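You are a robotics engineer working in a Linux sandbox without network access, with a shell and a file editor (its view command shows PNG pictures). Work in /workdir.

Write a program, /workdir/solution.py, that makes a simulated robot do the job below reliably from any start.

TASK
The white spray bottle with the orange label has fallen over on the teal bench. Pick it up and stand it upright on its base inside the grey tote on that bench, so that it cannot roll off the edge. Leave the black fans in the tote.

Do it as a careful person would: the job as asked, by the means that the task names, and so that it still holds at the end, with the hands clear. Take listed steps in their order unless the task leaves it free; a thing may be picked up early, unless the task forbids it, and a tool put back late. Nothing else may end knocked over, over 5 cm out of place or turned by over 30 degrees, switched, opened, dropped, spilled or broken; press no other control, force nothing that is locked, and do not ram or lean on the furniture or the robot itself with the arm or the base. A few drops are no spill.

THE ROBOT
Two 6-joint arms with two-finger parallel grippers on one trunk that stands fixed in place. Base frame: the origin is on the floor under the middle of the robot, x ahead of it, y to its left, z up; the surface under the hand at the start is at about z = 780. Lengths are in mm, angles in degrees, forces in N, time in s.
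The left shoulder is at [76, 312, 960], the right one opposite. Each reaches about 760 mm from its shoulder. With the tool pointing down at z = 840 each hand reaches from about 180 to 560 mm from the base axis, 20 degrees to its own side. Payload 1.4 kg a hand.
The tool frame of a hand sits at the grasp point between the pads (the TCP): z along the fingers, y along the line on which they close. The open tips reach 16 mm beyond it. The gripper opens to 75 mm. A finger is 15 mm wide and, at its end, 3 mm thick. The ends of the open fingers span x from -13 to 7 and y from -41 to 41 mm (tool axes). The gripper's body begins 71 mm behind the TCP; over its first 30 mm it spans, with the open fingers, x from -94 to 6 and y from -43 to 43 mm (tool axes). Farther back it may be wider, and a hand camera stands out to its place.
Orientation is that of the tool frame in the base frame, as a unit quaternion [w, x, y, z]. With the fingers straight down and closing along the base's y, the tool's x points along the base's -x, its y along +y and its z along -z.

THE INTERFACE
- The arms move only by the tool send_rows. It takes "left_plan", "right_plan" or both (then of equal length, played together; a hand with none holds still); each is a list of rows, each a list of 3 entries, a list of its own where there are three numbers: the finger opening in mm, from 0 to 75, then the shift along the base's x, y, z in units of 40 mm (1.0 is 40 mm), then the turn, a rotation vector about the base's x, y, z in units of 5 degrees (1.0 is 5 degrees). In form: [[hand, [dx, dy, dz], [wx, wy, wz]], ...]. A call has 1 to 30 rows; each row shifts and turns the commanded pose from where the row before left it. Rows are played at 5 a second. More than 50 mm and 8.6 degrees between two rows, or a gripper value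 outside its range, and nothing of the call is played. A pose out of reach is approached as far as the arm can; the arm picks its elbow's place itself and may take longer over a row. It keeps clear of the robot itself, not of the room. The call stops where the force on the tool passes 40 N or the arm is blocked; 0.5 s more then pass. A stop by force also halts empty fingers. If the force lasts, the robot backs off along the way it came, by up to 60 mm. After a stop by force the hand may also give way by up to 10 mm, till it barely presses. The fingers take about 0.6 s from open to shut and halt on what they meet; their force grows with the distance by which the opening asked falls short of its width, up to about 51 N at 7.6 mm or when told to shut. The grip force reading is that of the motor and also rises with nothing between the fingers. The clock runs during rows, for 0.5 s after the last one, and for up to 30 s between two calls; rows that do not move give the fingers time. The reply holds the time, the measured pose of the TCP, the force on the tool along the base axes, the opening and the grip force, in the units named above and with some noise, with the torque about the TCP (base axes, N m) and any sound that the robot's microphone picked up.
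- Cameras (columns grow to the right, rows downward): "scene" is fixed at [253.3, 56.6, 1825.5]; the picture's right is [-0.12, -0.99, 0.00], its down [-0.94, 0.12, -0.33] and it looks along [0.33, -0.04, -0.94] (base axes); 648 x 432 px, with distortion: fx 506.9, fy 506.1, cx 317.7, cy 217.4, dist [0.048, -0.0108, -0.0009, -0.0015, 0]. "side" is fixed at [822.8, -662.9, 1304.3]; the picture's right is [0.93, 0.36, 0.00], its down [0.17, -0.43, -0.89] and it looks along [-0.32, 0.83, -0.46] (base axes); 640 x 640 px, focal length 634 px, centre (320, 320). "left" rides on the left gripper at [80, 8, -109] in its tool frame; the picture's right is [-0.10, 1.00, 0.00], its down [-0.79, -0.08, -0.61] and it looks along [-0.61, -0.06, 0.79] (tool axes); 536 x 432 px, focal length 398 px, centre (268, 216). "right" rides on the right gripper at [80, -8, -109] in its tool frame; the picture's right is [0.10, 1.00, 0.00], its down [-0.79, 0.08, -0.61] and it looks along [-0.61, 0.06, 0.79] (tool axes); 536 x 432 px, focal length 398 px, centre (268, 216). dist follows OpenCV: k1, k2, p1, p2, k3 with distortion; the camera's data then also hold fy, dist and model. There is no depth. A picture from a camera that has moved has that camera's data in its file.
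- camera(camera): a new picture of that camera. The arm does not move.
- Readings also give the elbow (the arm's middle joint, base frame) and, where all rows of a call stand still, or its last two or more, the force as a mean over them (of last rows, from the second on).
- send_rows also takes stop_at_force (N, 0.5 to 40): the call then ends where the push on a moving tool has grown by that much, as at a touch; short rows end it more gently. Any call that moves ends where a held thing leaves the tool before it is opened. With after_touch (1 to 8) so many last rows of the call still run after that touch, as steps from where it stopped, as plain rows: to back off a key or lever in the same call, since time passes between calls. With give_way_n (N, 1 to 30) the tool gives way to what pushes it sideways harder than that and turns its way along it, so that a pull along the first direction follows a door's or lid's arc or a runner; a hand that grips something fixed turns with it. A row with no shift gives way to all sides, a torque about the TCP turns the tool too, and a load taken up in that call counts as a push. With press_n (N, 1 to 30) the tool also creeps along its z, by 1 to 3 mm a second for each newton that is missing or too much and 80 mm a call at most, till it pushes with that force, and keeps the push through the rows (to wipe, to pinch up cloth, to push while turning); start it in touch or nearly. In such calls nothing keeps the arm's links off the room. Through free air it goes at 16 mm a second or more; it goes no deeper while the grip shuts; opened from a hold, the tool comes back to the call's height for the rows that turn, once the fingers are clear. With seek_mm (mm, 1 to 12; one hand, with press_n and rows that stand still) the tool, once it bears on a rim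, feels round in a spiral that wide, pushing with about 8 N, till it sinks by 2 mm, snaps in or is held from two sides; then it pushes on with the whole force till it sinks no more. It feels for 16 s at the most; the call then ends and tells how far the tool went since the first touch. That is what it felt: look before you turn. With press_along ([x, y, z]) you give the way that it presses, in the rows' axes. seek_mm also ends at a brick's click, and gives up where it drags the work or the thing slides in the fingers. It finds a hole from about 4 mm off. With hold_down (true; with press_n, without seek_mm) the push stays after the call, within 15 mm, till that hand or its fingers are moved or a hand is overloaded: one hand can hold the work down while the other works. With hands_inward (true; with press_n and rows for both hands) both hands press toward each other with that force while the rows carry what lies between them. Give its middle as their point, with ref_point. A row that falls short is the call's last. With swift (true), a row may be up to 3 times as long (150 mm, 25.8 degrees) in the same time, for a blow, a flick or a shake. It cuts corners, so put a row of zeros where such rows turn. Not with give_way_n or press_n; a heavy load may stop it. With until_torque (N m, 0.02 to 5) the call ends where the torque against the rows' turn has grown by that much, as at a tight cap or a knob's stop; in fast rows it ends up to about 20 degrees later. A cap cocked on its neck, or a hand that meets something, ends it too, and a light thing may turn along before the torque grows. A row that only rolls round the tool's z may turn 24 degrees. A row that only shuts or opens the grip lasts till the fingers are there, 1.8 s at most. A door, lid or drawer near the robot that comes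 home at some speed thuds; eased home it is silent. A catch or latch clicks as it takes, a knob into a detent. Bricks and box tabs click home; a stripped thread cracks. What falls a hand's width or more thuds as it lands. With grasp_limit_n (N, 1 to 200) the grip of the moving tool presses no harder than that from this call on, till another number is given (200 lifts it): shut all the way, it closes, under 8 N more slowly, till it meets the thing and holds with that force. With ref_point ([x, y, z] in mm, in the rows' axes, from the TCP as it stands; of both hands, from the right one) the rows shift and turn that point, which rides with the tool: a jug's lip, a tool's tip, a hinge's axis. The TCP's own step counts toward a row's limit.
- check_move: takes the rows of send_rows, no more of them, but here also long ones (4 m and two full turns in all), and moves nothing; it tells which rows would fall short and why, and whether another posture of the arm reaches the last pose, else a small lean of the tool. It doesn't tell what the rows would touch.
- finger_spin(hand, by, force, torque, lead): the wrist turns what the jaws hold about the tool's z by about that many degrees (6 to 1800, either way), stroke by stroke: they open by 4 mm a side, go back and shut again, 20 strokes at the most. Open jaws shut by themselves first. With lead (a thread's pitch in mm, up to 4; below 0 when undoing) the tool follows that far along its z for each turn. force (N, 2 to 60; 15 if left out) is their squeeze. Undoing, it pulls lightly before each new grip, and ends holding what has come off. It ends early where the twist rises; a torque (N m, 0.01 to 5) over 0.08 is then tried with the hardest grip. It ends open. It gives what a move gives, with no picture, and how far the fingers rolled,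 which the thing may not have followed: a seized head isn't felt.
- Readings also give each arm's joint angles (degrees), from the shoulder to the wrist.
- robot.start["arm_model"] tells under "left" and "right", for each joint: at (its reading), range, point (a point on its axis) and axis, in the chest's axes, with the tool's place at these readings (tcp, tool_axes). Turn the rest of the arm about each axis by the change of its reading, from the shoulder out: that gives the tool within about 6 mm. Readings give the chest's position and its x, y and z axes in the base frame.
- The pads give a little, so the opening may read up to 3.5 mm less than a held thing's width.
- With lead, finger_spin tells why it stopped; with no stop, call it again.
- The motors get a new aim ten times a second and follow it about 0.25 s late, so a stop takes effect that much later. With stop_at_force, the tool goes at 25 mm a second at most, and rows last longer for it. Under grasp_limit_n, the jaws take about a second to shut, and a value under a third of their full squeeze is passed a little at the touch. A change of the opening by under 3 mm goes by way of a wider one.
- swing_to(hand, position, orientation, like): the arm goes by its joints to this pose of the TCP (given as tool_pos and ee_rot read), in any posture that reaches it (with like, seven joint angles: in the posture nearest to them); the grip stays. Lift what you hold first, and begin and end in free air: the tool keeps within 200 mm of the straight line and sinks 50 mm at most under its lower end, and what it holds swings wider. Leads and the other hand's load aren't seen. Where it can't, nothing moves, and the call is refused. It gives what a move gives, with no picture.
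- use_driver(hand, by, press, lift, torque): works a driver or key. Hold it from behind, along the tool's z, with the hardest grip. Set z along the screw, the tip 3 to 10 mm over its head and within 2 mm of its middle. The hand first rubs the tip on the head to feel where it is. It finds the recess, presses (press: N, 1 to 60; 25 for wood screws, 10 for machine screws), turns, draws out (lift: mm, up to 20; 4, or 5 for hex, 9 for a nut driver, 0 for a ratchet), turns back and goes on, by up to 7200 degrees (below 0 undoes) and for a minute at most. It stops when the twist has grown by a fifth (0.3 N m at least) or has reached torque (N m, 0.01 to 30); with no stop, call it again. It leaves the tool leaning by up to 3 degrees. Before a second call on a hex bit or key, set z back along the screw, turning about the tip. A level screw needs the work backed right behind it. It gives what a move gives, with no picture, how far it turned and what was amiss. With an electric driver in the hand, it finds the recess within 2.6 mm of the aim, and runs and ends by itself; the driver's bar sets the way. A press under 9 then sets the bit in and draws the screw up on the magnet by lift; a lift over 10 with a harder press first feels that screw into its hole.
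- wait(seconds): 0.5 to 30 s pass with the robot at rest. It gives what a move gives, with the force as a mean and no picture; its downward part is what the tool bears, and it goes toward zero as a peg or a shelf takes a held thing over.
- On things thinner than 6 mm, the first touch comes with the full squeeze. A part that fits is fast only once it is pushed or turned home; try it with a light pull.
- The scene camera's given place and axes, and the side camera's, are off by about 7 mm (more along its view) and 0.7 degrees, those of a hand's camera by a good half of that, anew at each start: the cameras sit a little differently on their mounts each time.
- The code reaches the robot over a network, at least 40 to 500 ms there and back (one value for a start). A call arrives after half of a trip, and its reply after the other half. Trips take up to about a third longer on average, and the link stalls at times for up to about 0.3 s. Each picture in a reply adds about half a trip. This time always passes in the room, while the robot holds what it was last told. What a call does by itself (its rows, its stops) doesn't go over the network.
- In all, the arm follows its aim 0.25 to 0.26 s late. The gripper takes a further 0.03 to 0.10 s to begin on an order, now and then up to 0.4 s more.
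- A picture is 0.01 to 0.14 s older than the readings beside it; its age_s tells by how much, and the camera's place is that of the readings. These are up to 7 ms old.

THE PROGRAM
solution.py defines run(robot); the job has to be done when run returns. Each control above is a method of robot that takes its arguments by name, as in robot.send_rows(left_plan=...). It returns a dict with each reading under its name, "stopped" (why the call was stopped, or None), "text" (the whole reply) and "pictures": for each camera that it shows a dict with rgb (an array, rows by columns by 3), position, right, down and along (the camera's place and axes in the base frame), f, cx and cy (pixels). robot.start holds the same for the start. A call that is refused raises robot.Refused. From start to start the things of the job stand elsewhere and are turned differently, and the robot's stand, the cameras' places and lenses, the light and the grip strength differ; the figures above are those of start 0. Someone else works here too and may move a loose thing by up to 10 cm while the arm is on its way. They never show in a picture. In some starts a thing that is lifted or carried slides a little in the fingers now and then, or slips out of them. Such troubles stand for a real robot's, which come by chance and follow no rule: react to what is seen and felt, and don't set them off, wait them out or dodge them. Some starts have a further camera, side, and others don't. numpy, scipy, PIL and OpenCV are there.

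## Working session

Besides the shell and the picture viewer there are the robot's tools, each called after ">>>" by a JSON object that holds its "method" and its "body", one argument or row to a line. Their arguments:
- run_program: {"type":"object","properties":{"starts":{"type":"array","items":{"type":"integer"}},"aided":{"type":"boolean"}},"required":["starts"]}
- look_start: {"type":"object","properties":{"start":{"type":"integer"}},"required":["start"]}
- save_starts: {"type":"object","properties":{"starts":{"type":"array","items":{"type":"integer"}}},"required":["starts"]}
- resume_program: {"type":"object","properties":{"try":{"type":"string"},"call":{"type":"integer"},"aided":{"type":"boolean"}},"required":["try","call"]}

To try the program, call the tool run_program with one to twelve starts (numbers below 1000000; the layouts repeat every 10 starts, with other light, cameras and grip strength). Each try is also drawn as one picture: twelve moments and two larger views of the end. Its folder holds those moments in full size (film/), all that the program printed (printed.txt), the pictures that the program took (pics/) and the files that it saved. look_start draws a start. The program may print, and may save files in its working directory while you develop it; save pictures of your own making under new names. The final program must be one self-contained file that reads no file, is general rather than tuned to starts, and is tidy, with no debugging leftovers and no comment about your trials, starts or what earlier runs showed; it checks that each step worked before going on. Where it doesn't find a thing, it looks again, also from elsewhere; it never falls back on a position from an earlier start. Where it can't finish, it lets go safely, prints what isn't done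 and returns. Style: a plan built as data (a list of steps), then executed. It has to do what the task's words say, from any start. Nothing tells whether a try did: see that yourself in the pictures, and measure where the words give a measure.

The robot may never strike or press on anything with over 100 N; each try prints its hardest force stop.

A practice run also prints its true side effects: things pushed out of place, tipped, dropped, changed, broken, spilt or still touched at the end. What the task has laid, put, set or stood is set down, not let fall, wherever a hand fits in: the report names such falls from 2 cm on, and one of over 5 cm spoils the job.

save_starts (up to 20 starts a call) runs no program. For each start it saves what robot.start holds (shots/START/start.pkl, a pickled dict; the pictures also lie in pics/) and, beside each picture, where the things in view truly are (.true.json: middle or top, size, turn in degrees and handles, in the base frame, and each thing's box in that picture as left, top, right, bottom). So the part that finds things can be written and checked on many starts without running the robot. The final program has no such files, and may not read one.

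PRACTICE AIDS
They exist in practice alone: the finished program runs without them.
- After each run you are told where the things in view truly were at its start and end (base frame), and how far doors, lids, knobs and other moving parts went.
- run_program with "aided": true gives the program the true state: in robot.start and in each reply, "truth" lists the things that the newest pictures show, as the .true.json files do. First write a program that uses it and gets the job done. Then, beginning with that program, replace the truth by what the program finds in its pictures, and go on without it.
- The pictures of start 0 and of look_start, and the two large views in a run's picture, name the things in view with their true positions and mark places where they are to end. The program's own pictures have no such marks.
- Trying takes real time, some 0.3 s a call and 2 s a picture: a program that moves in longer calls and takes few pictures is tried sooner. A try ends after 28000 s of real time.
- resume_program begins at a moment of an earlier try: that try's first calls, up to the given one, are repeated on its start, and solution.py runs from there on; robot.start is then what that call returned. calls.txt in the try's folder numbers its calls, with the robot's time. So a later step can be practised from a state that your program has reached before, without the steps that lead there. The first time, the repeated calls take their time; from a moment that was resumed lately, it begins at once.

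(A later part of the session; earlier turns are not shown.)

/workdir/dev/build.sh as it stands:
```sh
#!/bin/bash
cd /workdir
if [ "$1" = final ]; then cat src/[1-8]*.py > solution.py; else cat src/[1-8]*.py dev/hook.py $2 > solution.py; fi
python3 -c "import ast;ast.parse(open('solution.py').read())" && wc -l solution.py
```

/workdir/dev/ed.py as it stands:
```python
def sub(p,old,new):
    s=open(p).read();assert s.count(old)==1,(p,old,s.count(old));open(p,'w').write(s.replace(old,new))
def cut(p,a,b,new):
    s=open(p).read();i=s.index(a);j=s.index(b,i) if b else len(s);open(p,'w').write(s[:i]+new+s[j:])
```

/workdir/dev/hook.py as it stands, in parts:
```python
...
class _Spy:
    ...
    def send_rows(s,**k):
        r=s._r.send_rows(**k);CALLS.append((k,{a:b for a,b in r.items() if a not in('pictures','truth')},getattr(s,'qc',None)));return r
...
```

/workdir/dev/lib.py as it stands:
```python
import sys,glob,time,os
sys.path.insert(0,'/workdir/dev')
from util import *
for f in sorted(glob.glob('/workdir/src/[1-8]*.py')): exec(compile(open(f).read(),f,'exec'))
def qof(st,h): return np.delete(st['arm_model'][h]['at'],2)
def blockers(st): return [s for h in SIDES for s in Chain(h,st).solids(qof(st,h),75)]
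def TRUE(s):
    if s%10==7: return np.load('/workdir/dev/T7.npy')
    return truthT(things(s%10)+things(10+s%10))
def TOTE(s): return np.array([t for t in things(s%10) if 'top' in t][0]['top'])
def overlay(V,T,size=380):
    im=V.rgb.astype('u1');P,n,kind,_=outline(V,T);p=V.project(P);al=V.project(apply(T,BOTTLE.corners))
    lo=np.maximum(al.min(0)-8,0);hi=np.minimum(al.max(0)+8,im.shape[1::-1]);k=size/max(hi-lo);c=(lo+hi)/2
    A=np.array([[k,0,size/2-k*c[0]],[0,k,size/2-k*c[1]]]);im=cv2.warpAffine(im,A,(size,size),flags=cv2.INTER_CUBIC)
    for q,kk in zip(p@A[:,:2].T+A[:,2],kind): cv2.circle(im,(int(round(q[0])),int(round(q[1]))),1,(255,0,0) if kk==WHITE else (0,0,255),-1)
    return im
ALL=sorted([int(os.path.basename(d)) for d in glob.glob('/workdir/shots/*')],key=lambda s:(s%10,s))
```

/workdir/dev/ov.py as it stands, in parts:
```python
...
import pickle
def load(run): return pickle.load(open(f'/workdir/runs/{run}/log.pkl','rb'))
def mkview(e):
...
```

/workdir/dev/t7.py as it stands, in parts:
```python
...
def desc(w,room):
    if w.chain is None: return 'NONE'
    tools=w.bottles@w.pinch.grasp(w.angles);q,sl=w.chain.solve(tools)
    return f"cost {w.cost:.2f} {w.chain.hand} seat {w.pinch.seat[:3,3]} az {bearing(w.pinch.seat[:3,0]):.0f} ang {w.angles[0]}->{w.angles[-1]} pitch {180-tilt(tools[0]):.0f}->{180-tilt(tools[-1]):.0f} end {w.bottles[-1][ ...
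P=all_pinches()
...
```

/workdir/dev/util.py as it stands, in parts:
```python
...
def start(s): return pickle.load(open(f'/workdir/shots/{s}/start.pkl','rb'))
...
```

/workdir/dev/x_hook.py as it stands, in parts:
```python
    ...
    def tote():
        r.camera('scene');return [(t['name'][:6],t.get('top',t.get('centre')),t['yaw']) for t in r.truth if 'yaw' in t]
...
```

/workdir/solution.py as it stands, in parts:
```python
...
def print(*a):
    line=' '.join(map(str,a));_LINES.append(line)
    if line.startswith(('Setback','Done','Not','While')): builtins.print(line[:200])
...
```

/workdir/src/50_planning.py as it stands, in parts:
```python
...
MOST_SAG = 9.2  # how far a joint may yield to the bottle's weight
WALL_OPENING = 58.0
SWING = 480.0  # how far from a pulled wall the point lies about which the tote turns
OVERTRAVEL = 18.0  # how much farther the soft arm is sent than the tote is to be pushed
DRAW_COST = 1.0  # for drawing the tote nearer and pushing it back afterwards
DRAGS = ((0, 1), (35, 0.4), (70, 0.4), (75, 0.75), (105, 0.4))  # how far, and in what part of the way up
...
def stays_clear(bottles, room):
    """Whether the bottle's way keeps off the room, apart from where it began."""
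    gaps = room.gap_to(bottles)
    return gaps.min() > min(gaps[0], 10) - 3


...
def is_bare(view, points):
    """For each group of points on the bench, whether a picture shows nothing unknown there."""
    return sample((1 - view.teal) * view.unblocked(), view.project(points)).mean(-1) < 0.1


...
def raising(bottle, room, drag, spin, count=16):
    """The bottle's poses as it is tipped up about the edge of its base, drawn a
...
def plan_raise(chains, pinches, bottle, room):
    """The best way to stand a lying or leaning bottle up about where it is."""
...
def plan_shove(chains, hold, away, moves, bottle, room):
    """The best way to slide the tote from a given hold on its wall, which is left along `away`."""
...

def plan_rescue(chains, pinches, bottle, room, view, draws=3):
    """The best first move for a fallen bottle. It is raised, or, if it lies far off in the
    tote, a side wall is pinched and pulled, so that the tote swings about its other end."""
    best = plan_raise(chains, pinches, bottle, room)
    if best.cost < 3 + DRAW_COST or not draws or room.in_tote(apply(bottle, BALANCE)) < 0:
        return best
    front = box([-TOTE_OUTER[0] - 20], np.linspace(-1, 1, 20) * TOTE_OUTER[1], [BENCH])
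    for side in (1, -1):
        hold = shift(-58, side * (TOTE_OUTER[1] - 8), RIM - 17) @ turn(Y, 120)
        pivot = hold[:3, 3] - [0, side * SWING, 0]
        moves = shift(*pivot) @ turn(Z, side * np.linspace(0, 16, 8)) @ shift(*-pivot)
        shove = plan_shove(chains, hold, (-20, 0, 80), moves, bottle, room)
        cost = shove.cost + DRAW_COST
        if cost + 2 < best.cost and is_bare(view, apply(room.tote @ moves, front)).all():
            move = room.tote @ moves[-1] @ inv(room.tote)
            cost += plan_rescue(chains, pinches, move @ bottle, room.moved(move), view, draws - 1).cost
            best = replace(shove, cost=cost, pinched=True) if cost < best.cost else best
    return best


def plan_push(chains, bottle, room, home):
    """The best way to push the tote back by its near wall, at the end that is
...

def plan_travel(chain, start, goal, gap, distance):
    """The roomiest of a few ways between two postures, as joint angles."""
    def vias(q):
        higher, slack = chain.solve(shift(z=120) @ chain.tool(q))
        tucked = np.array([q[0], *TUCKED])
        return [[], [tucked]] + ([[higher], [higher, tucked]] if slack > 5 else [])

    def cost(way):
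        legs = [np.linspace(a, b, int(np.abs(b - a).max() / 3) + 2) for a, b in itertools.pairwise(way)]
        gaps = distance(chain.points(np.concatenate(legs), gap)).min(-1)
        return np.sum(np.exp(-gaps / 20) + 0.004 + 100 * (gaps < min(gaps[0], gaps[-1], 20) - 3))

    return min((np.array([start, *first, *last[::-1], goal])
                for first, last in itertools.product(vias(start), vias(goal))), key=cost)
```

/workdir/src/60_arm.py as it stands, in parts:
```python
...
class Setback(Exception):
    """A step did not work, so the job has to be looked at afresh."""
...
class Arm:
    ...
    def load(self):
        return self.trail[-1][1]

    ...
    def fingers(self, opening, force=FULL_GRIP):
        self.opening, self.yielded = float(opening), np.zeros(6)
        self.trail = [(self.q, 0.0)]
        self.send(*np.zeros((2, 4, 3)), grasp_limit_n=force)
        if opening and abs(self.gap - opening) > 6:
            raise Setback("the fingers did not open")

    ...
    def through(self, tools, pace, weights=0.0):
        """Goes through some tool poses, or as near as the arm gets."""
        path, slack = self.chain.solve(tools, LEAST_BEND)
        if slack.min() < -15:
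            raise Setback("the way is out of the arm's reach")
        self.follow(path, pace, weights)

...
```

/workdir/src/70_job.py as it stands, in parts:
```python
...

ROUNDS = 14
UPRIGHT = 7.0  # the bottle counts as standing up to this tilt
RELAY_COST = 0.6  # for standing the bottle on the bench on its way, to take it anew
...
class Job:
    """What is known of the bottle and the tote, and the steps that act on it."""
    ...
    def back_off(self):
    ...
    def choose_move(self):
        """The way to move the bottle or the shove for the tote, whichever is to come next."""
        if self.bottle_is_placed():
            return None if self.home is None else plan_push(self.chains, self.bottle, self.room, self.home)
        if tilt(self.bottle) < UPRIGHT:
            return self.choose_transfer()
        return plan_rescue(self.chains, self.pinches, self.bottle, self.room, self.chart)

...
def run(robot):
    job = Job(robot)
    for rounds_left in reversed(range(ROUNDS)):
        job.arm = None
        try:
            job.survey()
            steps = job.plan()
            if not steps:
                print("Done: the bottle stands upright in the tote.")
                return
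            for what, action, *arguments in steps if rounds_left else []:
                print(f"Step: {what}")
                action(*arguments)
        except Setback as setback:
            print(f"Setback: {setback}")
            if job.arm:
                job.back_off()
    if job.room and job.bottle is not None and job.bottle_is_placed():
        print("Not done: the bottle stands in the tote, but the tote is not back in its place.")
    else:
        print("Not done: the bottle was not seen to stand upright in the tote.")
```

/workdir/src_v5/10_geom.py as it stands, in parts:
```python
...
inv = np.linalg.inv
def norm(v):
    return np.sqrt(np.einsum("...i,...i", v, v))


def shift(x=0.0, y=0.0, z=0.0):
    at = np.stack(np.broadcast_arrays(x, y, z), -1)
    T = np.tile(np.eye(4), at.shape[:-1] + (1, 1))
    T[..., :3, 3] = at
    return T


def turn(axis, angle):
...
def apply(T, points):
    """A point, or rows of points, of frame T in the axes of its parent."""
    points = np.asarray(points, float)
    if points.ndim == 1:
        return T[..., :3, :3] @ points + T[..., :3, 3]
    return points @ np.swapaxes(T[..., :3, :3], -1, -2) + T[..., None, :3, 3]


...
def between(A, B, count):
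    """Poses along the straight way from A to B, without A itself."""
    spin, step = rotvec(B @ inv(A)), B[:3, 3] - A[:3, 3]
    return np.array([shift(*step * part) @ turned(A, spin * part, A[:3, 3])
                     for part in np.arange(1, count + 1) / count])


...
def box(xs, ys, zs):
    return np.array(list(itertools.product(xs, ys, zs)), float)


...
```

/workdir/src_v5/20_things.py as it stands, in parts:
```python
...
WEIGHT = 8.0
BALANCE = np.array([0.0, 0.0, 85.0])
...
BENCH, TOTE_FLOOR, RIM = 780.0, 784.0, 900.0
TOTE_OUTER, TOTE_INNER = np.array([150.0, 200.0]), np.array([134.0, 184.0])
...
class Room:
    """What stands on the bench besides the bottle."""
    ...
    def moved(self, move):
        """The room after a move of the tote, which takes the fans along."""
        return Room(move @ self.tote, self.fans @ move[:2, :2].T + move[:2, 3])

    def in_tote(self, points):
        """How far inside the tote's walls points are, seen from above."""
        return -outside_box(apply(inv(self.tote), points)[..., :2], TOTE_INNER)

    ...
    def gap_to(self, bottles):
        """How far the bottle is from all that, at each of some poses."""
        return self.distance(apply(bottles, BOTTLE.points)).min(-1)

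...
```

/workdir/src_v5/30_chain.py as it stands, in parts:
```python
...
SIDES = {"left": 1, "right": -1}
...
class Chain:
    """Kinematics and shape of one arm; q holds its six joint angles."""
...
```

```bash
cd /workdir; python3 - <<'E'
exec(open('dev/ed.py').read())
p='src/50_planning.py'
cut(p,"def plan_rescue","def plan_travel",'''def plan_pull(chains, side, moves, bottle, room):
    """The best way to slide the tote by a pinch on its left (1) or right (-1) wall."""
    hold = shift(*WALL_PINCH * (1, side, 1)) @ turn(Y, 120)
    return replace(plan_shove(chains, hold, (-20, 0, 80), moves, bottle, room), pinched=True)


def plan_rescue(chains, pinches, bottle, room, view, draws=3):
    """The best first move for a fallen bottle. It is raised, or, if it lies far off in
    the tote, one end of the tote is drawn nearer, so that it swings about the other."""
    best = plan_raise(chains, pinches, bottle, room)
    if best.cost < 3 + DRAW_COST or not draws or room.in_tote(apply(bottle, BALANCE)) < 0:
        return best
    front = box([-TOTE_OUTER[0] - 20], np.linspace(-1, 1, 20) * TOTE_OUTER[1], [BENCH])
    for side in (1, -1):
        pivot = shift(WALL_PINCH[0], side * (WALL_PINCH[1] - SWING))
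        moves = pivot @ turn(Z, side * np.linspace(0, 16, 8)) @ inv(pivot)
        shove = plan_pull(chains, side, moves, bottle, room)
        shove.cost += DRAW_COST
        if shove.cost + 2 < best.cost and is_bare(view, apply(room.tote @ moves, front)).all():
            move = room.tote @ moves[-1] @ inv(room.tote)
            shove.cost += plan_rescue(chains, pinches, move @ bottle, room.moved(move), view, draws - 1).cost
            best = shove if shove.cost < best.cost else best
    return best


def plan_return(chains, bottle, room, home):
    """The next move that takes the tote back to its place; None if it has not far to go. Its near
    wall is pushed at the end that is farther off, and at last it is pulled sideways."""
    back = inv(room.tote) @ home
    holds = shift(-TOTE_OUTER[0] - 16, [-150, 150], RIM - 24) @ turn(Y, 104)
    to_go = (back @ holds - holds)[:, 0, 3]
    if to_go.max() > 28:
        moves = np.array([np.eye(4), *between(np.eye(4), shift(OVERTRAVEL) @ back, 7)])
        return plan_shove(chains, holds[to_go.argmax()], (-70, 0, 25), moves, bottle, room)
    if norm(back[:2, 3]) > 36:
        moves = np.array([np.eye(4), *between(np.eye(4), back, 7)])
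        return min((plan_pull(chains, side, moves, bottle, room) for side in (1, -1)), key=lambda s: s.cost)
    return None


''')
sub(p,"WALL_OPENING = 58.0\n","WALL_OPENING = 58.0\nWALL_PINCH = np.array([-58, TOTE_OUTER[1] - 8, RIM - 17])  # where the tote's left wall is pinched\n")
sub('src/70_job.py',"plan_push(","plan_return(")
E
cat > dev/x_drop.py <<'E'

_lower=Job.lower;DROPPED=[]
def lower(j):
    if not DROPPED:
        DROPPED.append(1);rng=np.random.default_rng()
        over,spot=j.way.bottles[-2:]
        part=rng.uniform(0,0.5);goal=between(over,spot,100)[int(part*100)]
        try: j.arm.through(np.concatenate([between(j.bottle,over,4),goal[None]])@j.grasp,(24,5),WEIGHT)
        except Setback: pass
        v=rng.normal(0,0.12,3)*[1,1,0]
        j.robot.send_rows(**{j.arm.hand+'_plan':[[0,v.tolist(),[0,0,0]]]*2+[[34,v.tolist(),[0,0,0]]]*3})
        j.arm.aim=None;j.arm.fingers(0);j.arm.trail=[(j.arm.q,0.0)];j.bottle=goal
        raise Setback(f'FORCED DROP {part:.2f}')
    _lower(j)
Job.lower=lower
E
dev/build.sh dev dev/x_drop.py; cd dev; timeout 300 python3 t7.py | grep -v '^    '
```

```text
1796 solution.py
0 carry cost 1.03 left seat [ -2.   0. 253.] az 0 ang 90.0->90.0 pitch 90->90 end [707. 102. 784.] yaw 30 top 945 gap 28 slack 23 lee 27 load [34. 19. 19. 18. 19.] lean 10 q5 [125. 155. 155. 151. 150.] 5.1
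1 raise cost 0.68 left seat [ -2.   0. 253.] az 0 ang 260.0->130.0 pitch 11->50 end [453. 205. 780.] yaw -6 top 833 gap 74 slack 31 lee 24 load 0 lean 6 q5 [100.  98.] 1.5
1 carry cost 0.99 left seat [ -2.   0. 253.] az 0 ang 100.0->100.0 pitch 80->80 end [682. 113. 784.] yaw 30 top 945 gap 32 slack 19 lee 23 load [27. 17. 17. 15. 21.] lean 10 q5 [103. 157. 157. 150. 148.] 3.1
2 carry cost 0.82 left seat [ -2.   0. 253.] az 0 ang 90.0->90.0 pitch 90->90 end [689. 128. 784.] yaw -60 top 943 gap 39 slack 25 lee 29 load [33. 21. 21. 22. 26.] lean 6 q5 [118.  27.  27.  32.  32.] 4.7
3 carry cost 0.98 left seat [ -2.   0. 253.] az 0 ang 90.0->90.0 pitch 90->90 end [666.  14. 784.] yaw -75 top 945 gap 37 slack 20 lee 24 load [34. 16. 16. 19. 19.] lean 10 q5 [107.  22.  22.  26.  27.] 6.3
4 raise cost 0.65 left seat [ -2.   0. 253.] az 0 ang 257.5->130.0 pitch 13->50 end [465. 198. 780.] yaw -6 top 833 gap 62 slack 34 lee 28 load 0 lean 6 q5 [102.  99.] 1.1
4 carry cost 0.77 left seat [ -2.   0. 253.] az 0 ang 100.0->100.0 pitch 80->80 end [674. 310. 784.] yaw 45 top 943 gap 32 slack 25 lee 29 load [29. 21. 21. 22. 28.] lean 6 q5 [104. 153. 153. 147. 146.] 1.7
5 carry cost 1.99 left seat [ -2.   0. 253.] az 0 ang 80.0->80.0 pitch 100->100 end [716.   4. 784.] yaw 15 top 945 gap 19 slack 10 lee 14 load [19. 22. 29.  4.  6.] lean 10 q5 [111. 142. 142. 139. 139.] 9.6
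6 raise cost 0.60 left seat [ -2.   0. 253.] az 0 ang 257.5->132.5 pitch 13->48 end [510. 200. 780.] yaw -6 top 833 gap 67 slack 40 lee 28 load 0 lean 6 q5 [101.  97.] 1.0
6 carry cost 1.06 left seat [ -2.   0. 253.] az 0 ang 90.0->90.0 pitch 90->90 end [724. 143. 784.] yaw -60 top 945 gap 31 slack 19 lee 23 load [29. 17. 17. 15. 15.] lean 10 q5 [101.  23.  23.  30.  31.] 4.0
7 raise NONE 1.6
```

```bash
cd /workdir; python3 - <<'E'
exec(open('dev/ed.py').read())
p='src/70_job.py'
sub(p,"ROUNDS = 14\n","ROUNDS = 18\nIDLE_ROUNDS = 3  # so many in a row may fail before a move is even begun\n")
sub(p,'''    job = Job(robot)
    for rounds_left in reversed(range(ROUNDS)):
        job.arm = None
''','''    job, idle = Job(robot), 0
    for rounds_left in reversed(range(ROUNDS)):
        job.arm = None
''')
sub(p,'''                job.back_off()
''','''                job.back_off()
        idle = 0 if job.arm else idle + 1
        if idle == IDLE_ROUNDS:
            break
''')
E
dev/build.sh dev dev/x_drop.py
```

```text
1800 solution.py
```

>>> {"method": "run_program", "body": {
  "starts": [90,92,93,100,102,103,110,112],
  "aided": true
}}

```text
start 90: the simulator could not run this start; take another

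start 92: the simulator could not run this start; take another

start 93: the simulator could not run this start; take another

start 100: the simulator could not run this start; take another

start 102: the simulator could not run this start; take another

start 103: the simulator could not run this start; take another

start 110: the simulator could not run this start; take another

start 112: the simulator could not run this start; take another
```

```bash
cd /workdir; ls -t runs | head -5; df -h /workdir /tmp | cat; du -sh runs; free -m; python3 -c "
import time;t=time.time();exec(open('solution.py').read());import builtins;builtins.print('loads',time.time()-t)"; ps aux --sort=-%cpu | head -5
```

```text
035_start90
035_start93
035_start102
035_start112
035_start92
Filesystem      Size  Used Avail Use% Mounted on
/dev/vda        252G  4.1G   78G   6% /
/dev/vda        252G  4.1G   78G   6% /
2.5G	runs
               total        used        free      shared  buff/cache   available
Mem:            3987         336        3577          13         295        3650
Swap:              0           0           0
loads 15.681325674057007
USER       PID %CPU %MEM    VSZ   RSS TTY      STAT START   TIME COMMAND
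root      7003  0.3  0.0      0     0 ?        I    00:27   0:05 [kdamond.0]
root         1  0.2  0.2  62920 12036 ?        S<Ll Dec21   0:49 /process_api --firecracker-init --addr 0.0.0.0:2024 --max-ws-buffer-size 32768 --block-local-connections --log-vsock-port 5002 --control-vsock-port 5001 --listen-vsock-port 2024 --tcp-readiness-only --auth-required
root        41  0.0  0.0      0     0 ?        SN   Dec21   0:08 [khugepaged]
```

>>> {"method": "look_start", "body": {
  "start": 90
}}

```text
t: 0.0
left_tool_pos: [247.4, 475.7, 1027.7]
left_ee_rot: [-0.002, -0.002, 1.0, 0.007]
left_wrist_force: [1.2, -0.4, 0.1]
left_ft_torque: [0.03, -0.03, -0.02]
left_finger_gap: 74.6
left_grasp_force: 0.1
left_joint angles: [-36.9, 4.6, 0.0, 89.0, 86.1, 90.7, -36.6]
left_elbow: [93.7, 327.6, 1222.3]
right_tool_pos: [250.6, -107.8, 1030.3]
right_ee_rot: [-0.002, -0.002, 1.0, -0.005]
right_wrist_force: [-0.5, -1.4, -0.5]
right_ft_torque: [-0.03, -0.03, 0.01]
right_finger_gap: 75.0
right_grasp_force: 0.1
right_joint angles: [39.6, 8.3, 0.0, 84.1, 88.1, 90.4, 39.4]
right_elbow: [105.2, -262.7, 1221.9]
chest position: [0.1, 0.1, 960.1]
chest axes: [[1.0, 0.0, 0.0], [0.0, 1.0, 0.0], [0.0, 0.0, 1.0]]
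pictures: runs/036_start90/pics/000_scene.png, runs/036_start90/pics/000_right.png, runs/036_start90/pics/000_left.png, runs/036_start90/pics/000_side.png
```

```bash
cd /workdir; for i in 1 2; do python3 -c "
import time;t=time.time();exec(open('solution.py').read());import builtins;builtins.print('loads',time.time()-t,time.process_time())"; done; ls -la runs/035_start90 runs/035_start112; cat runs/035_start90/printed.txt runs/035_start90/calls.txt 2>/dev/null | tail -5
```

```text
loads 7.122462511062622 7.122236372
loads 4.144473075866699 4.364772421
runs/035_start112:
total 104
drwxr-xr-x  4 agent agent  4096 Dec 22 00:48 .
drwxr-xr-x 91 agent agent  4096 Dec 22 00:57 ..
drwxr-xr-x  2 agent agent  4096 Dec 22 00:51 .link
drwxr-xr-x  2 agent agent  4096 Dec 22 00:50 pics
-rw-r--r--  1 agent agent     0 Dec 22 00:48 printed.txt
-rw-r--r--  1 agent agent 87551 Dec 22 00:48 solution.py

runs/035_start90:
total 104
drwxr-xr-x  4 agent agent  4096 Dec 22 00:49 .
drwxr-xr-x 91 agent agent  4096 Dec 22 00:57 ..
drwxr-xr-x  2 agent agent  4096 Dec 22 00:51 .link
drwxr-xr-x  2 agent agent  4096 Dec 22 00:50 pics
-rw-r--r--  1 agent agent     0 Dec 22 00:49 printed.txt
-rw-r--r--  1 agent agent 87551 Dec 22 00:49 solution.py
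```

>>> {"method": "run_program", "body": {
  "starts": [90,92],
  "aided": true
}}

```text
start 90: the program ran to its end; ended at 175 s after 38 calls; force stops 0; side effects: spray tipped; spray was dropped, not set down; picture: runs/037_start90/film.png
truly, at the start (base frame, mm): spray bottle middle [512.0, 100.0, 915.0], turned 0.0 degrees; grey fan tote 3 top [763.0, 0.0, 784.0], turned 0.0 degrees; spare fan middle [820.0, 2.0, 793.0], turned 45.0 degrees; spray bottle trigger middle [476.0, 100.0, 1005.0], turned to -0.0 degrees (shut 0.0, open 20.0)
truly, at the end (base frame, mm): spray bottle middle [834.0, -130.0, 874.0], turned -138.0 degrees; grey fan tote 3 top [763.0, -1.0, 784.0], turned 0.0 degrees; spare fan middle [820.0, 1.0, 793.0], turned 45.0 degrees
truly, parts that move: spray bottle trigger turns from 0 (shut) to 20 (open) degrees: -0 at the start, -0 to -0 on the way, -0 at the end
Setback: FORCED DROP 0.40
Setback: no arm has a clear way for the next move
Setback: no arm has a clear way for the next move
Setback: no arm has a clear way for the next move
Not done: the bottle was not seen to stand upright in the tote.

start 92: the program ran to its end; ended at 256 s after 57 calls; force stops 0; side effects: spray tipped; side tote was pushed out of place; spray was dropped, not set down; picture: runs/037_start92/film.png
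truly, at the start (base frame, mm): spray bottle middle [512.0, 150.0, 915.0], turned 0.0 degrees; grey fan tote 3 top [745.0, 50.0, 784.0], turned 0.0 degrees; spare fan middle [802.0, 52.0, 793.0], turned 45.0 degrees; spray bottle trigger middle [476.0, 150.0, 1005.0], turned to -0.0 degrees (shut 0.0, open 20.0)
truly, at the end (base frame, mm): spray bottle middle [720.0, 133.0, 872.0], turned -115.0 degrees; grey fan tote 3 top [666.0, 53.0, 784.0], turned 16.0 degrees; spare fan middle [726.0, 65.0, 793.0], turned 60.0 degrees
truly, parts that move: spray bottle trigger turns from 0 (shut) to 20 (open) degrees: -0 at the start, -0 to -0 on the way, -0 at the end
Setback: FORCED DROP 0.33
Setback: no arm has a clear way for the next move
Setback: no arm has a clear way for the next move
Setback: no arm has a clear way for the next move
Not done: the bottle was not seen to stand upright in the tote.
```

View /workdir/runs/037_start92/film.png

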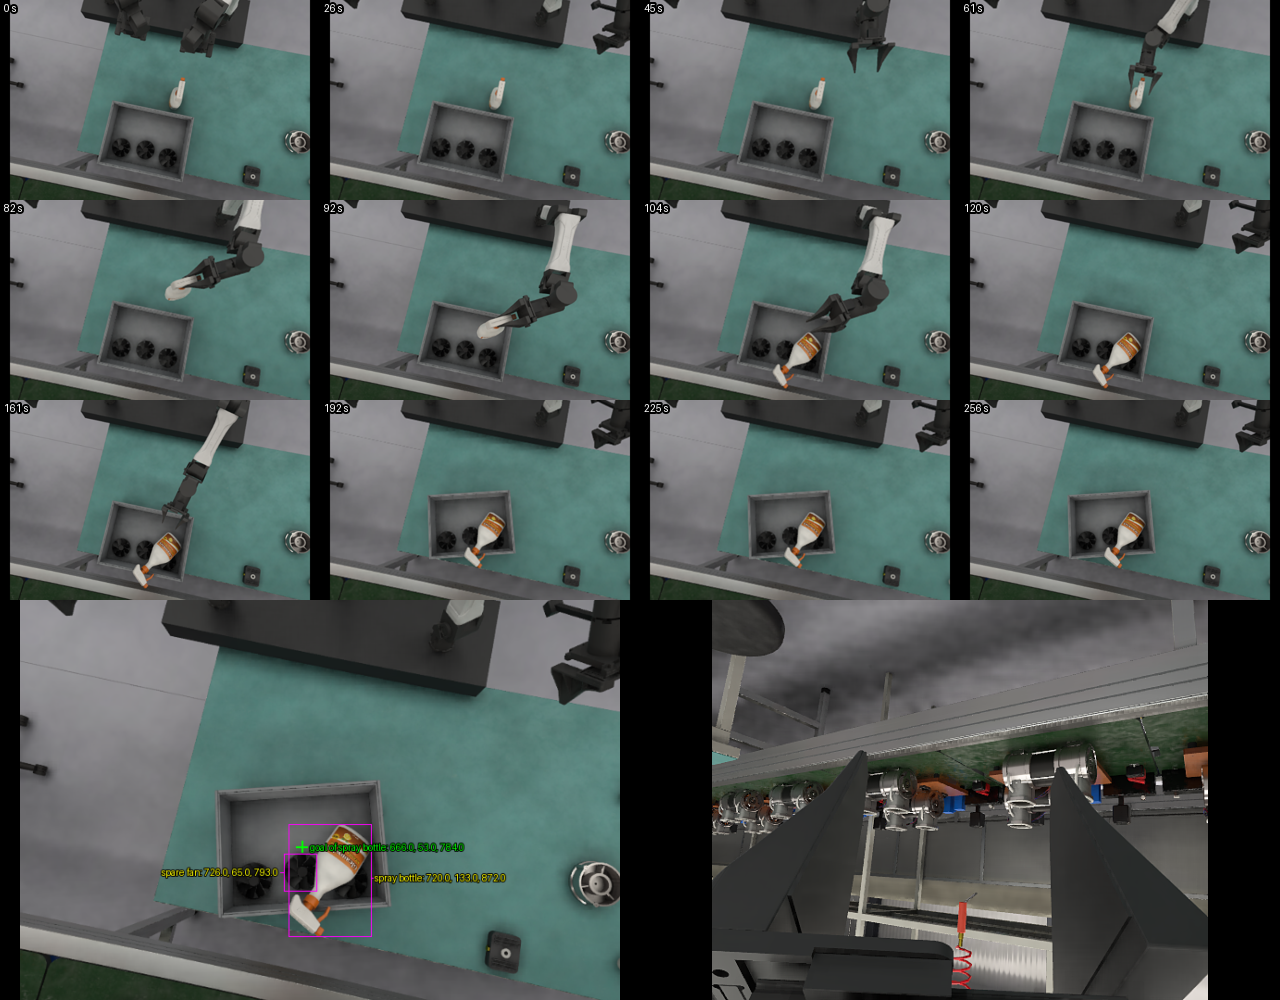

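```bash
cd /workdir; for s in 90 92; do sed -n '/FORCED/,$p' runs/037_start$s/dev.txt | grep -v "move [lr]\|fingers\|sight" | cut -c1-220; done
```

```text
Setback: FORCED DROP 0.40
   look True scene tote (array([774.,  -8.]), -0.4, [[848.0, 107.0], [835.0, -4.0]]) bottle [751. -67. 812.] up [ 40. -32.  26.] yaw -137 | mid err [13. -9. -0.] 15s
Setback: no arm has a clear way for the next move
   look True scene tote (array([775.,  -8.]), -0.7, [[849.0, 110.0], [830.0, -4.0]]) bottle [751. -67. 812.] up [ 40. -32.  26.] yaw -137 | mid err [13. -9. -1.] 14s
Setback: no arm has a clear way for the next move
   look True scene tote (array([775.,  -8.]), -0.7, [[849.0, 107.0], [830.0, -4.0]]) bottle [751. -67. 812.] up [ 40. -32.  26.] yaw -137 | mid err [13. -9. -1.] 15s
Setback: no arm has a clear way for the next move
Not done: the bottle was not seen to stand upright in the tote.
Setback: FORCED DROP 0.33
   look True scene tote (array([748.,  51.]), -0.8, [[816.0, -71.0], [800.0, 52.0], [832.0, 169.0]]) bottle [729. 186. 805.] up [ 38. -30.  30.] yaw -129 | mid err [3. 1. 4.] 26s
   shove 7.96 pinched True hold [-58. 192. 883.] move [-81.6   4.8] 16.0 15s
Step: go near the bottle
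Step: check that nothing has moved
Step: look at the bottle closely
Step: go to the tote's wall
Step: check that nothing has moved
Step: take hold of the wall
Step: slide the tote
Step: leave the wall
   look True scene tote (array([672.,  54.]), 15.2, [[775.0, -46.0], [726.0, 65.0], [728.0, 193.0]]) bottle [619. 181. 805.] up [ 44. -21.  30.] yaw -116 | mid err [5. 2. 3.] 23s
Setback: no arm has a clear way for the next move
   look True scene tote (array([672.,  54.]), 15.2, [[775.0, -46.0], [726.0, 65.0], [728.0, 193.0]]) bottle [619. 181. 805.] up [ 44. -21.  30.] yaw -116 | mid err [5. 2. 3.] 23s
Setback: no arm has a clear way for the next move
   look True scene tote (array([672.,  54.]), 15.2, [[775.0, -46.0], [726.0, 65.0], [728.0, 193.0]]) bottle [619. 181. 805.] up [ 44. -21.  30.] yaw -116 | mid err [5. 2. 3.] 46s
Setback: no arm has a clear way for the next move
Not done: the bottle was not seen to stand upright in the tote.
```

```bash
cd /workdir; cat > dev/t16.py <<'E'
from t7 import *
import pickle,lib
run=sys.argv[1]
L=pickle.load(open(f'/workdir/runs/{run}/log.pkl','rb'))
e=L[-1];B=e['guess'];room=Room(*e['room']);st=start(int(run[-1]));chains=[Chain(h,st) for h in SIDES]
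print((inv(room.tote)@B).round(2), room.gap_to(B))
def rep(B,room,name):
    w=plan_raise(chains,P,B,room);print(name,'raise',desc(w,room)[:120],'tote',room.tote[:2,3],'level',[round(abs((B@p.seat)[2,1]),2) for p in P[:1]])
    if not name: print([ (d,s) for d,s in itertools.product(DRAGS,range(-120,121,30)) if stays_clear(raising(B,room,d,s),room)])
    if len(name)<2:
      for side in (1,-1):
        pivot = shift(WALL_PINCH[0], side * (WALL_PINCH[1] - SWING))
        moves = pivot @ turn(Z, side * np.linspace(0, 16, 8)) @ inv(pivot)
        s=plan_pull(chains,side,moves,B,room);print(name,'pull',side,s.cost)
        m=room.tote@moves[-1]@inv(room.tote)
        rep(m@B,room.moved(m),name+'LR'[side<0])
rep(B,room,'')
E
cd dev; python3 t16.py 037_start92;python3 t16.py 037_start90
```

```text
[[ -0.65   0.39   0.65 -17.81]
 [ -0.76  -0.34  -0.56 135.85]
 [  0.01  -0.85   0.52 805.44]
 [  0.     0.     0.     1.  ]] 5.828639991451643
 raise NONE tote [671.86  54.3 ] level [np.float64(0.85)]
[((35, 0.4), 30), ((35, 0.4), 60), ((35, 0.4), 90)]
 pull 1 0.20690192144374975
L raise NONE tote [591.82  37.55] level [np.float64(0.85)]
L pull 1 0.20054812160626037
LL raise NONE tote [519.49  -0.6 ] level [np.float64(0.85)]
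L pull -1 0.20054812160625968
LR raise NONE tote [524.5   -8.86] level [np.float64(0.85)]
 pull -1 0.2911615265059988
R raise NONE tote [594.35  28.23] level [np.float64(0.85)]
R pull 1 0.19116841963998932
RL raise NONE tote [512.8  34.2] level [np.float64(0.85)]
R pull -1 0.20682681500085567
RR raise NONE tote [512.66  24.54] level [np.float64(0.85)]
[[ -0.7    0.15   0.7  -23.68]
 [ -0.66  -0.52  -0.55 -58.57]
 [  0.28  -0.84   0.46 812.35]
 [  0.     0.     0.     1.  ]] -2.6787294915476423
 raise NONE tote [775.04  -8.37] level [np.float64(0.84)]
[((0, 1), -30), ((0, 1), 0), ((0, 1), 30), ((0, 1), 60), ((0, 1), 90), ((0, 1), 120), ((35, 0.4), 0), ((35, 0.4), 30), ((35, 0.4), 60), ((35, 0.4), 90), ((35, 0.4), 120), ((70, 0.4), -30), ((70, 0.4), 0), ((70, 0.4), 30), ((70, 0.4), 60), ((70, 0.4), 90), ((70, 0.4), 120), ((75, 0.75), -60), ((75, 0.75), -30), ((75, 0.75), 0), ((75, 0.75), 30), ((75, 0.75), 60), ((75, 0.75), 90), ((75, 0.75), 120), ((105, 0.4), -60)]
 pull 1 0.7931774497639672
L raise NONE tote [693.48  -2.57] level [np.float64(0.84)]
L pull 1 0.48195982850927005
LL raise NONE tote [613.47 -19.48] level [np.float64(0.84)]
L pull -1 0.289176687683824
LR raise NONE tote [616.02 -28.8 ] level [np.float64(0.84)]
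 pull -1 0.28646227389055023
R raise NONE tote [693.36 -12.23] level [np.float64(0.84)]
R pull 1 0.3286319374191171
RL raise NONE tote [616.55  15.83] level [np.float64(0.84)]
R pull -1 0.17080095654740798
RR raise NONE tote [613.78   6.57] level [np.float64(0.84)]
```

```bash
cd /workdir; dev/build.sh dev; rm -rf runs/035_* runs/00* runs/01*; for i in 1 2; do python3 -c "
import time;t=time.time();exec(open('solution.py').read());import builtins;builtins.print('loads',time.time()-t,time.process_time())"; done
```

```text
1785 solution.py
loads 6.155356407165527 6.378026423
loads 4.759398698806763 4.983803138
```

>>> {"method": "run_program", "body": {
  "starts": [120,121,122,123,124,125,126,127,136,137,131,135],
  "aided": true
}}

```text
start 120: the program ran to its end; ended at 194 s after 56 calls; force stops 0; side effects: none; picture: runs/038_start120/film.png
truly, at the start (base frame, mm): spray bottle middle [512.0, 100.0, 915.0], turned 0.0 degrees; grey fan tote 3 top [763.0, 0.0, 784.0], turned 0.0 degrees; spare fan middle [820.0, 2.0, 793.0], turned 45.0 degrees; spray bottle trigger middle [476.0, 100.0, 1005.0], turned to -0.0 degrees (shut 0.0, open 20.0)
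truly, at the end (base frame, mm): spray bottle middle [695.0, -126.0, 919.0], turned -29.0 degrees; grey fan tote 3 top [763.0, 0.0, 784.0], turned 0.0 degrees; spare fan middle [820.0, 2.0, 793.0], turned 45.0 degrees
truly, parts that move: spray bottle trigger turns from 0 (shut) to 20 (open) degrees: -0 at the start, -0 to -0 on the way, -0 at the end
Setback: the move was stopped in row 16 (right hand): the held thing left the tool; the commanded pose is now the measured one
Done: the bottle stands upright in the tote.

start 121: the program ran to its end; ended at 183 s after 54 calls; force stops 0; side effects: none; picture: runs/038_start121/film.png
truly, at the start (base frame, mm): spray bottle middle [340.0, 204.0, 833.0], turned -78.0 degrees; grey fan tote 3 top [730.0, 43.0, 784.0], turned 0.0 degrees; spare fan middle [787.0, 45.0, 793.0], turned 45.0 degrees; spray bottle trigger middle [249.0, 207.0, 799.0], turned to -0.0 degrees (shut 0.0, open 20.0)
truly, at the end (base frame, mm): spray bottle middle [670.0, 99.0, 919.0], turned -60.0 degrees; grey fan tote 3 top [730.0, 43.0, 784.0], turned 0.0 degrees; spare fan middle [787.0, 45.0, 793.0], turned 45.0 degrees
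truly, parts that move: spray bottle trigger turns from 0 (shut) to 20 (open) degrees: -0 at the start, -0 to -0 on the way, -0 at the end
Done: the bottle stands upright in the tote.

start 122: the program ran to its end; ended at 130 s after 41 calls; force stops 0; side effects: none; picture: runs/038_start122/film.png
truly, at the start (base frame, mm): spray bottle middle [512.0, 150.0, 915.0], turned 0.0 degrees; grey fan tote 3 top [745.0, 50.0, 784.0], turned 0.0 degrees; spare fan middle [802.0, 52.0, 793.0], turned 45.0 degrees; spray bottle trigger middle [476.0, 150.0, 1005.0], turned to -0.0 degrees (shut 0.0, open 20.0)
truly, at the end (base frame, mm): spray bottle middle [669.0, 102.0, 919.0], turned -61.0 degrees; grey fan tote 3 top [745.0, 50.0, 784.0], turned 0.0 degrees; spare fan middle [802.0, 52.0, 793.0], turned 45.0 degrees
truly, parts that move: spray bottle trigger turns from 0 (shut) to 20 (open) degrees: -0 at the start, -0 to -0 on the way, -0 at the end
Done: the bottle stands upright in the tote.

start 123: the program ran to its end; ended at 251 s after 82 calls; force stops 0; side effects: none; picture: runs/038_start123/film.png
truly, at the start (base frame, mm): spray bottle middle [562.0, 200.0, 915.0], turned 0.0 degrees; grey fan tote 3 top [730.0, -56.0, 784.0], turned 0.0 degrees; spare fan middle [787.0, -54.0, 793.0], turned 45.0 degrees; spray bottle trigger middle [526.0, 200.0, 1005.0], turned to -0.0 degrees (shut 0.0, open 20.0); grey fan tote 3 middle [730.0, -56.0, 840.0], turned 90.0 degrees; spare fan middle [801.0, -179.0, 793.0], turned 26.0 degrees
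truly, at the end (base frame, mm): spray bottle middle [668.0, 39.0, 919.0], turned -75.0 degrees; grey fan tote 3 top [730.0, -56.0, 784.0], turned 0.0 degrees; spare fan middle [787.0, -54.0, 793.0], turned 45.0 degrees
truly, parts that move: spray bottle trigger turns from 0 (shut) to 20 (open) degrees: -0 at the start, -0 to -0 on the way, -0 at the end
Setback: the move was stopped in row 14 (left hand): the held thing left the tool; the commanded pose is now the measured one
Setback: the move was stopped in row 19 (left hand): the held thing left the tool; the commanded pose is now the measured one
Done: the bottle stands upright in the tote.

start 124: the program ran to its end; ended at 198 s after 56 calls; force stops 0; side effects: none; picture: runs/038_start124/film.png
truly, at the start (base frame, mm): spray bottle middle [352.0, 197.0, 833.0], turned -77.0 degrees; grey fan tote 3 top [730.0, 264.0, 784.0], turned 0.0 degrees; spare fan middle [787.0, 266.0, 793.0], turned 45.0 degrees; spray bottle trigger middle [261.0, 200.0, 799.0], turned to -0.0 degrees (shut 0.0, open 20.0)
truly, at the end (base frame, mm): spray bottle middle [662.0, 299.0, 919.0], turned 45.0 degrees; grey fan tote 3 top [730.0, 264.0, 784.0], turned 0.0 degrees; spare fan middle [787.0, 266.0, 793.0], turned 45.0 degrees; spray bottle trigger middle [636.0, 273.0, 1009.0], turned to -0.0 degrees (shut 0.0, open 20.0)
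truly, parts that move: spray bottle trigger turns from 0 (shut) to 20 (open) degrees: -0 at the start, -0 to -0 on the way, -0 at the end
Done: the bottle stands upright in the tote.

start 125: the program ran to its end; ended at 276 s after 93 calls; force stops 0; side effects: none; picture: runs/038_start125/film.png
truly, at the start (base frame, mm): spray bottle middle [612.0, 150.0, 915.0], turned 0.0 degrees; grey fan tote 3 top [780.0, -114.0, 784.0], turned 0.0 degrees; spare fan middle [837.0, -112.0, 793.0], turned 45.0 degrees; spray bottle trigger middle [576.0, 150.0, 1005.0], turned to -0.0 degrees (shut 0.0, open 20.0)
truly, at the end (base frame, mm): spray bottle middle [718.0, -122.0, 919.0], turned 61.0 degrees; grey fan tote 3 top [780.0, -114.0, 784.0], turned 0.0 degrees; spare fan middle [837.0, -112.0, 793.0], turned 45.0 degrees
truly, parts that move: spray bottle trigger turns from 0 (shut) to 20 (open) degrees: -0 at the start, -0 to -0 on the way, -0 at the end
Setback: the move was stopped in row 23 (right hand): the arm was blocked; the commanded pose is now the measured one
Done: the bottle stands upright in the tote.

start 126: the program ran to its end; ended at 251 s after 73 calls; force stops 0; side effects: none; picture: runs/038_start126/film.png
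truly, at the start (base frame, mm): spray bottle middle [397.0, 199.0, 833.0], turned -77.0 degrees; grey fan tote 3 top [780.0, 153.0, 784.0], turned 0.0 degrees; spare fan middle [837.0, 155.0, 793.0], turned 45.0 degrees; spray bottle trigger middle [305.0, 202.0, 799.0], turned to -0.0 degrees (shut 0.0, open 20.0)
truly, at the end (base frame, mm): spray bottle middle [708.0, 171.0, 919.0], turned -60.0 degrees; grey fan tote 3 top [780.0, 153.0, 784.0], turned 0.0 degrees; spare fan middle [837.0, 155.0, 793.0], turned 45.0 degrees
truly, parts that move: spray bottle trigger turns from 0 (shut) to 20 (open) degrees: -0 at the start, -0 to -0 on the way, -0 at the end
Setback: the move was stopped in row 13 (left hand): the held thing left the tool; the commanded pose is now the measured one
Done: the bottle stands upright in the tote.

start 127: the program ran to its end; ended at 264 s after 67 calls; force stops 0; side effects: none; picture: runs/038_start127/film.png
truly, at the start (base frame, mm): spray bottle middle [754.0, 185.0, 868.0], turned -85.0 degrees; grey fan tote 3 top [708.0, 50.0, 784.0], turned 0.0 degrees; spare fan middle [765.0, 51.0, 793.0], turned 46.0 degrees
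truly, at the end (base frame, mm): spray bottle middle [605.0, 193.0, 919.0], turned -87.0 degrees; grey fan tote 3 top [717.0, 67.0, 784.0], turned 1.0 degrees; spare fan middle [779.0, 65.0, 793.0], turned 45.0 degrees; spray bottle trigger middle [603.0, 230.0, 1009.0], turned to -0.0 degrees (shut 0.0, open 20.0)
truly, parts that move: spray bottle trigger turns from 0 (shut) to 20 (open) degrees: -0 at the start, -0 to -0 on the way, -0 at the end
Done: the bottle stands upright in the tote.

start 136: the program ran to its end; ended at 303 s after 90 calls; force stops 0; side effects: none; picture: runs/038_start136/film.png
truly, at the start (base frame, mm): spray bottle middle [397.0, 199.0, 833.0], turned -77.0 degrees; grey fan tote 3 top [780.0, 153.0, 784.0], turned 0.0 degrees; spare fan middle [837.0, 155.0, 793.0], turned 45.0 degrees; spray bottle trigger middle [305.0, 202.0, 799.0], turned to -0.0 degrees (shut 0.0, open 20.0)
truly, at the end (base frame, mm): spray bottle middle [739.0, 128.0, 919.0], turned -60.0 degrees; grey fan tote 3 top [780.0, 153.0, 784.0], turned 0.0 degrees; spare fan middle [837.0, 155.0, 793.0], turned 45.0 degrees
truly, parts that move: spray bottle trigger turns from 0 (shut) to 20 (open) degrees: -0 at the start, -0 to -0 on the way, -0 at the end
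Setback: the move was stopped in row 13 (left hand): the held thing left the tool; the commanded pose is now the measured one
Setback: the move was stopped in row 15 (left hand): the held thing left the tool; the commanded pose is now the measured one
Done: the bottle stands upright in the tote.

start 137: the program ran to its end; ended at 234 s after 64 calls; force stops 1, the hardest at 40 N; side effects: none; picture: runs/038_start137/film.png
truly, at the start (base frame, mm): spray bottle middle [754.0, 185.0, 868.0], turned -85.0 degrees; grey fan tote 3 top [708.0, 50.0, 784.0], turned 0.0 degrees; spare fan middle [765.0, 51.0, 793.0], turned 46.0 degrees
truly, at the end (base frame, mm): spray bottle middle [597.0, 178.0, 919.0], turned -78.0 degrees; grey fan tote 3 top [693.0, 64.0, 784.0], turned 4.0 degrees; spare fan middle [753.0, 64.0, 793.0], turned 48.0 degrees; spray bottle trigger middle [590.0, 214.0, 1009.0], turned to -0.0 degrees (shut 0.0, open 20.0)
truly, parts that move: spray bottle trigger turns from 0 (shut) to 20 (open) degrees: -0 at the start, -0 to -0 on the way, -0 at the end
Setback: the move was stopped in row 10 (left hand): the force on the tool passed its limit at 40 N (the readings are from after the stop); the commanded pose is now the measured one
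Done: the bottle stands upright in the tote.

start 131: the program ran to its end; ended at 195 s after 55 calls; force stops 0; side effects: none; picture: runs/038_start131/film.png
truly, at the start (base frame, mm): spray bottle middle [340.0, 204.0, 833.0], turned -78.0 degrees; grey fan tote 3 top [730.0, 43.0, 784.0], turned 0.0 degrees; spare fan middle [787.0, 45.0, 793.0], turned 45.0 degrees; spray bottle trigger middle [249.0, 207.0, 799.0], turned to -0.0 degrees (shut 0.0, open 20.0)
truly, at the end (base frame, mm): spray bottle middle [660.0, 91.0, 919.0], turned -60.0 degrees; grey fan tote 3 top [730.0, 43.0, 784.0], turned 0.0 degrees; spare fan middle [787.0, 45.0, 793.0], turned 45.0 degrees
truly, parts that move: spray bottle trigger turns from 0 (shut) to 20 (open) degrees: -0 at the start, -0 to -0 on the way, -0 at the end
Done: the bottle stands upright in the tote.

start 135: the program ran to its end; ended at 229 s after 75 calls; force stops 0; side effects: none; picture: runs/038_start135/film.png
truly, at the start (base frame, mm): spray bottle middle [612.0, 150.0, 915.0], turned 0.0 degrees; grey fan tote 3 top [780.0, -114.0, 784.0], turned 0.0 degrees; spare fan middle [837.0, -112.0, 793.0], turned 45.0 degrees; spray bottle trigger middle [576.0, 150.0, 1005.0], turned to -0.0 degrees (shut 0.0, open 20.0); grey fan tote 3 middle [780.0, -114.0, 840.0], turned 90.0 degrees
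truly, at the end (base frame, mm): spray bottle middle [716.0, -146.0, 919.0], turned 63.0 degrees; grey fan tote 3 top [780.0, -114.0, 784.0], turned 0.0 degrees; spare fan middle [837.0, -112.0, 793.0], turned 45.0 degrees
truly, parts that move: spray bottle trigger turns from 0 (shut) to 20 (open) degrees: -0 at the start, -0 to -0 on the way, -0 at the end
Done: the bottle stands upright in the tote.
```

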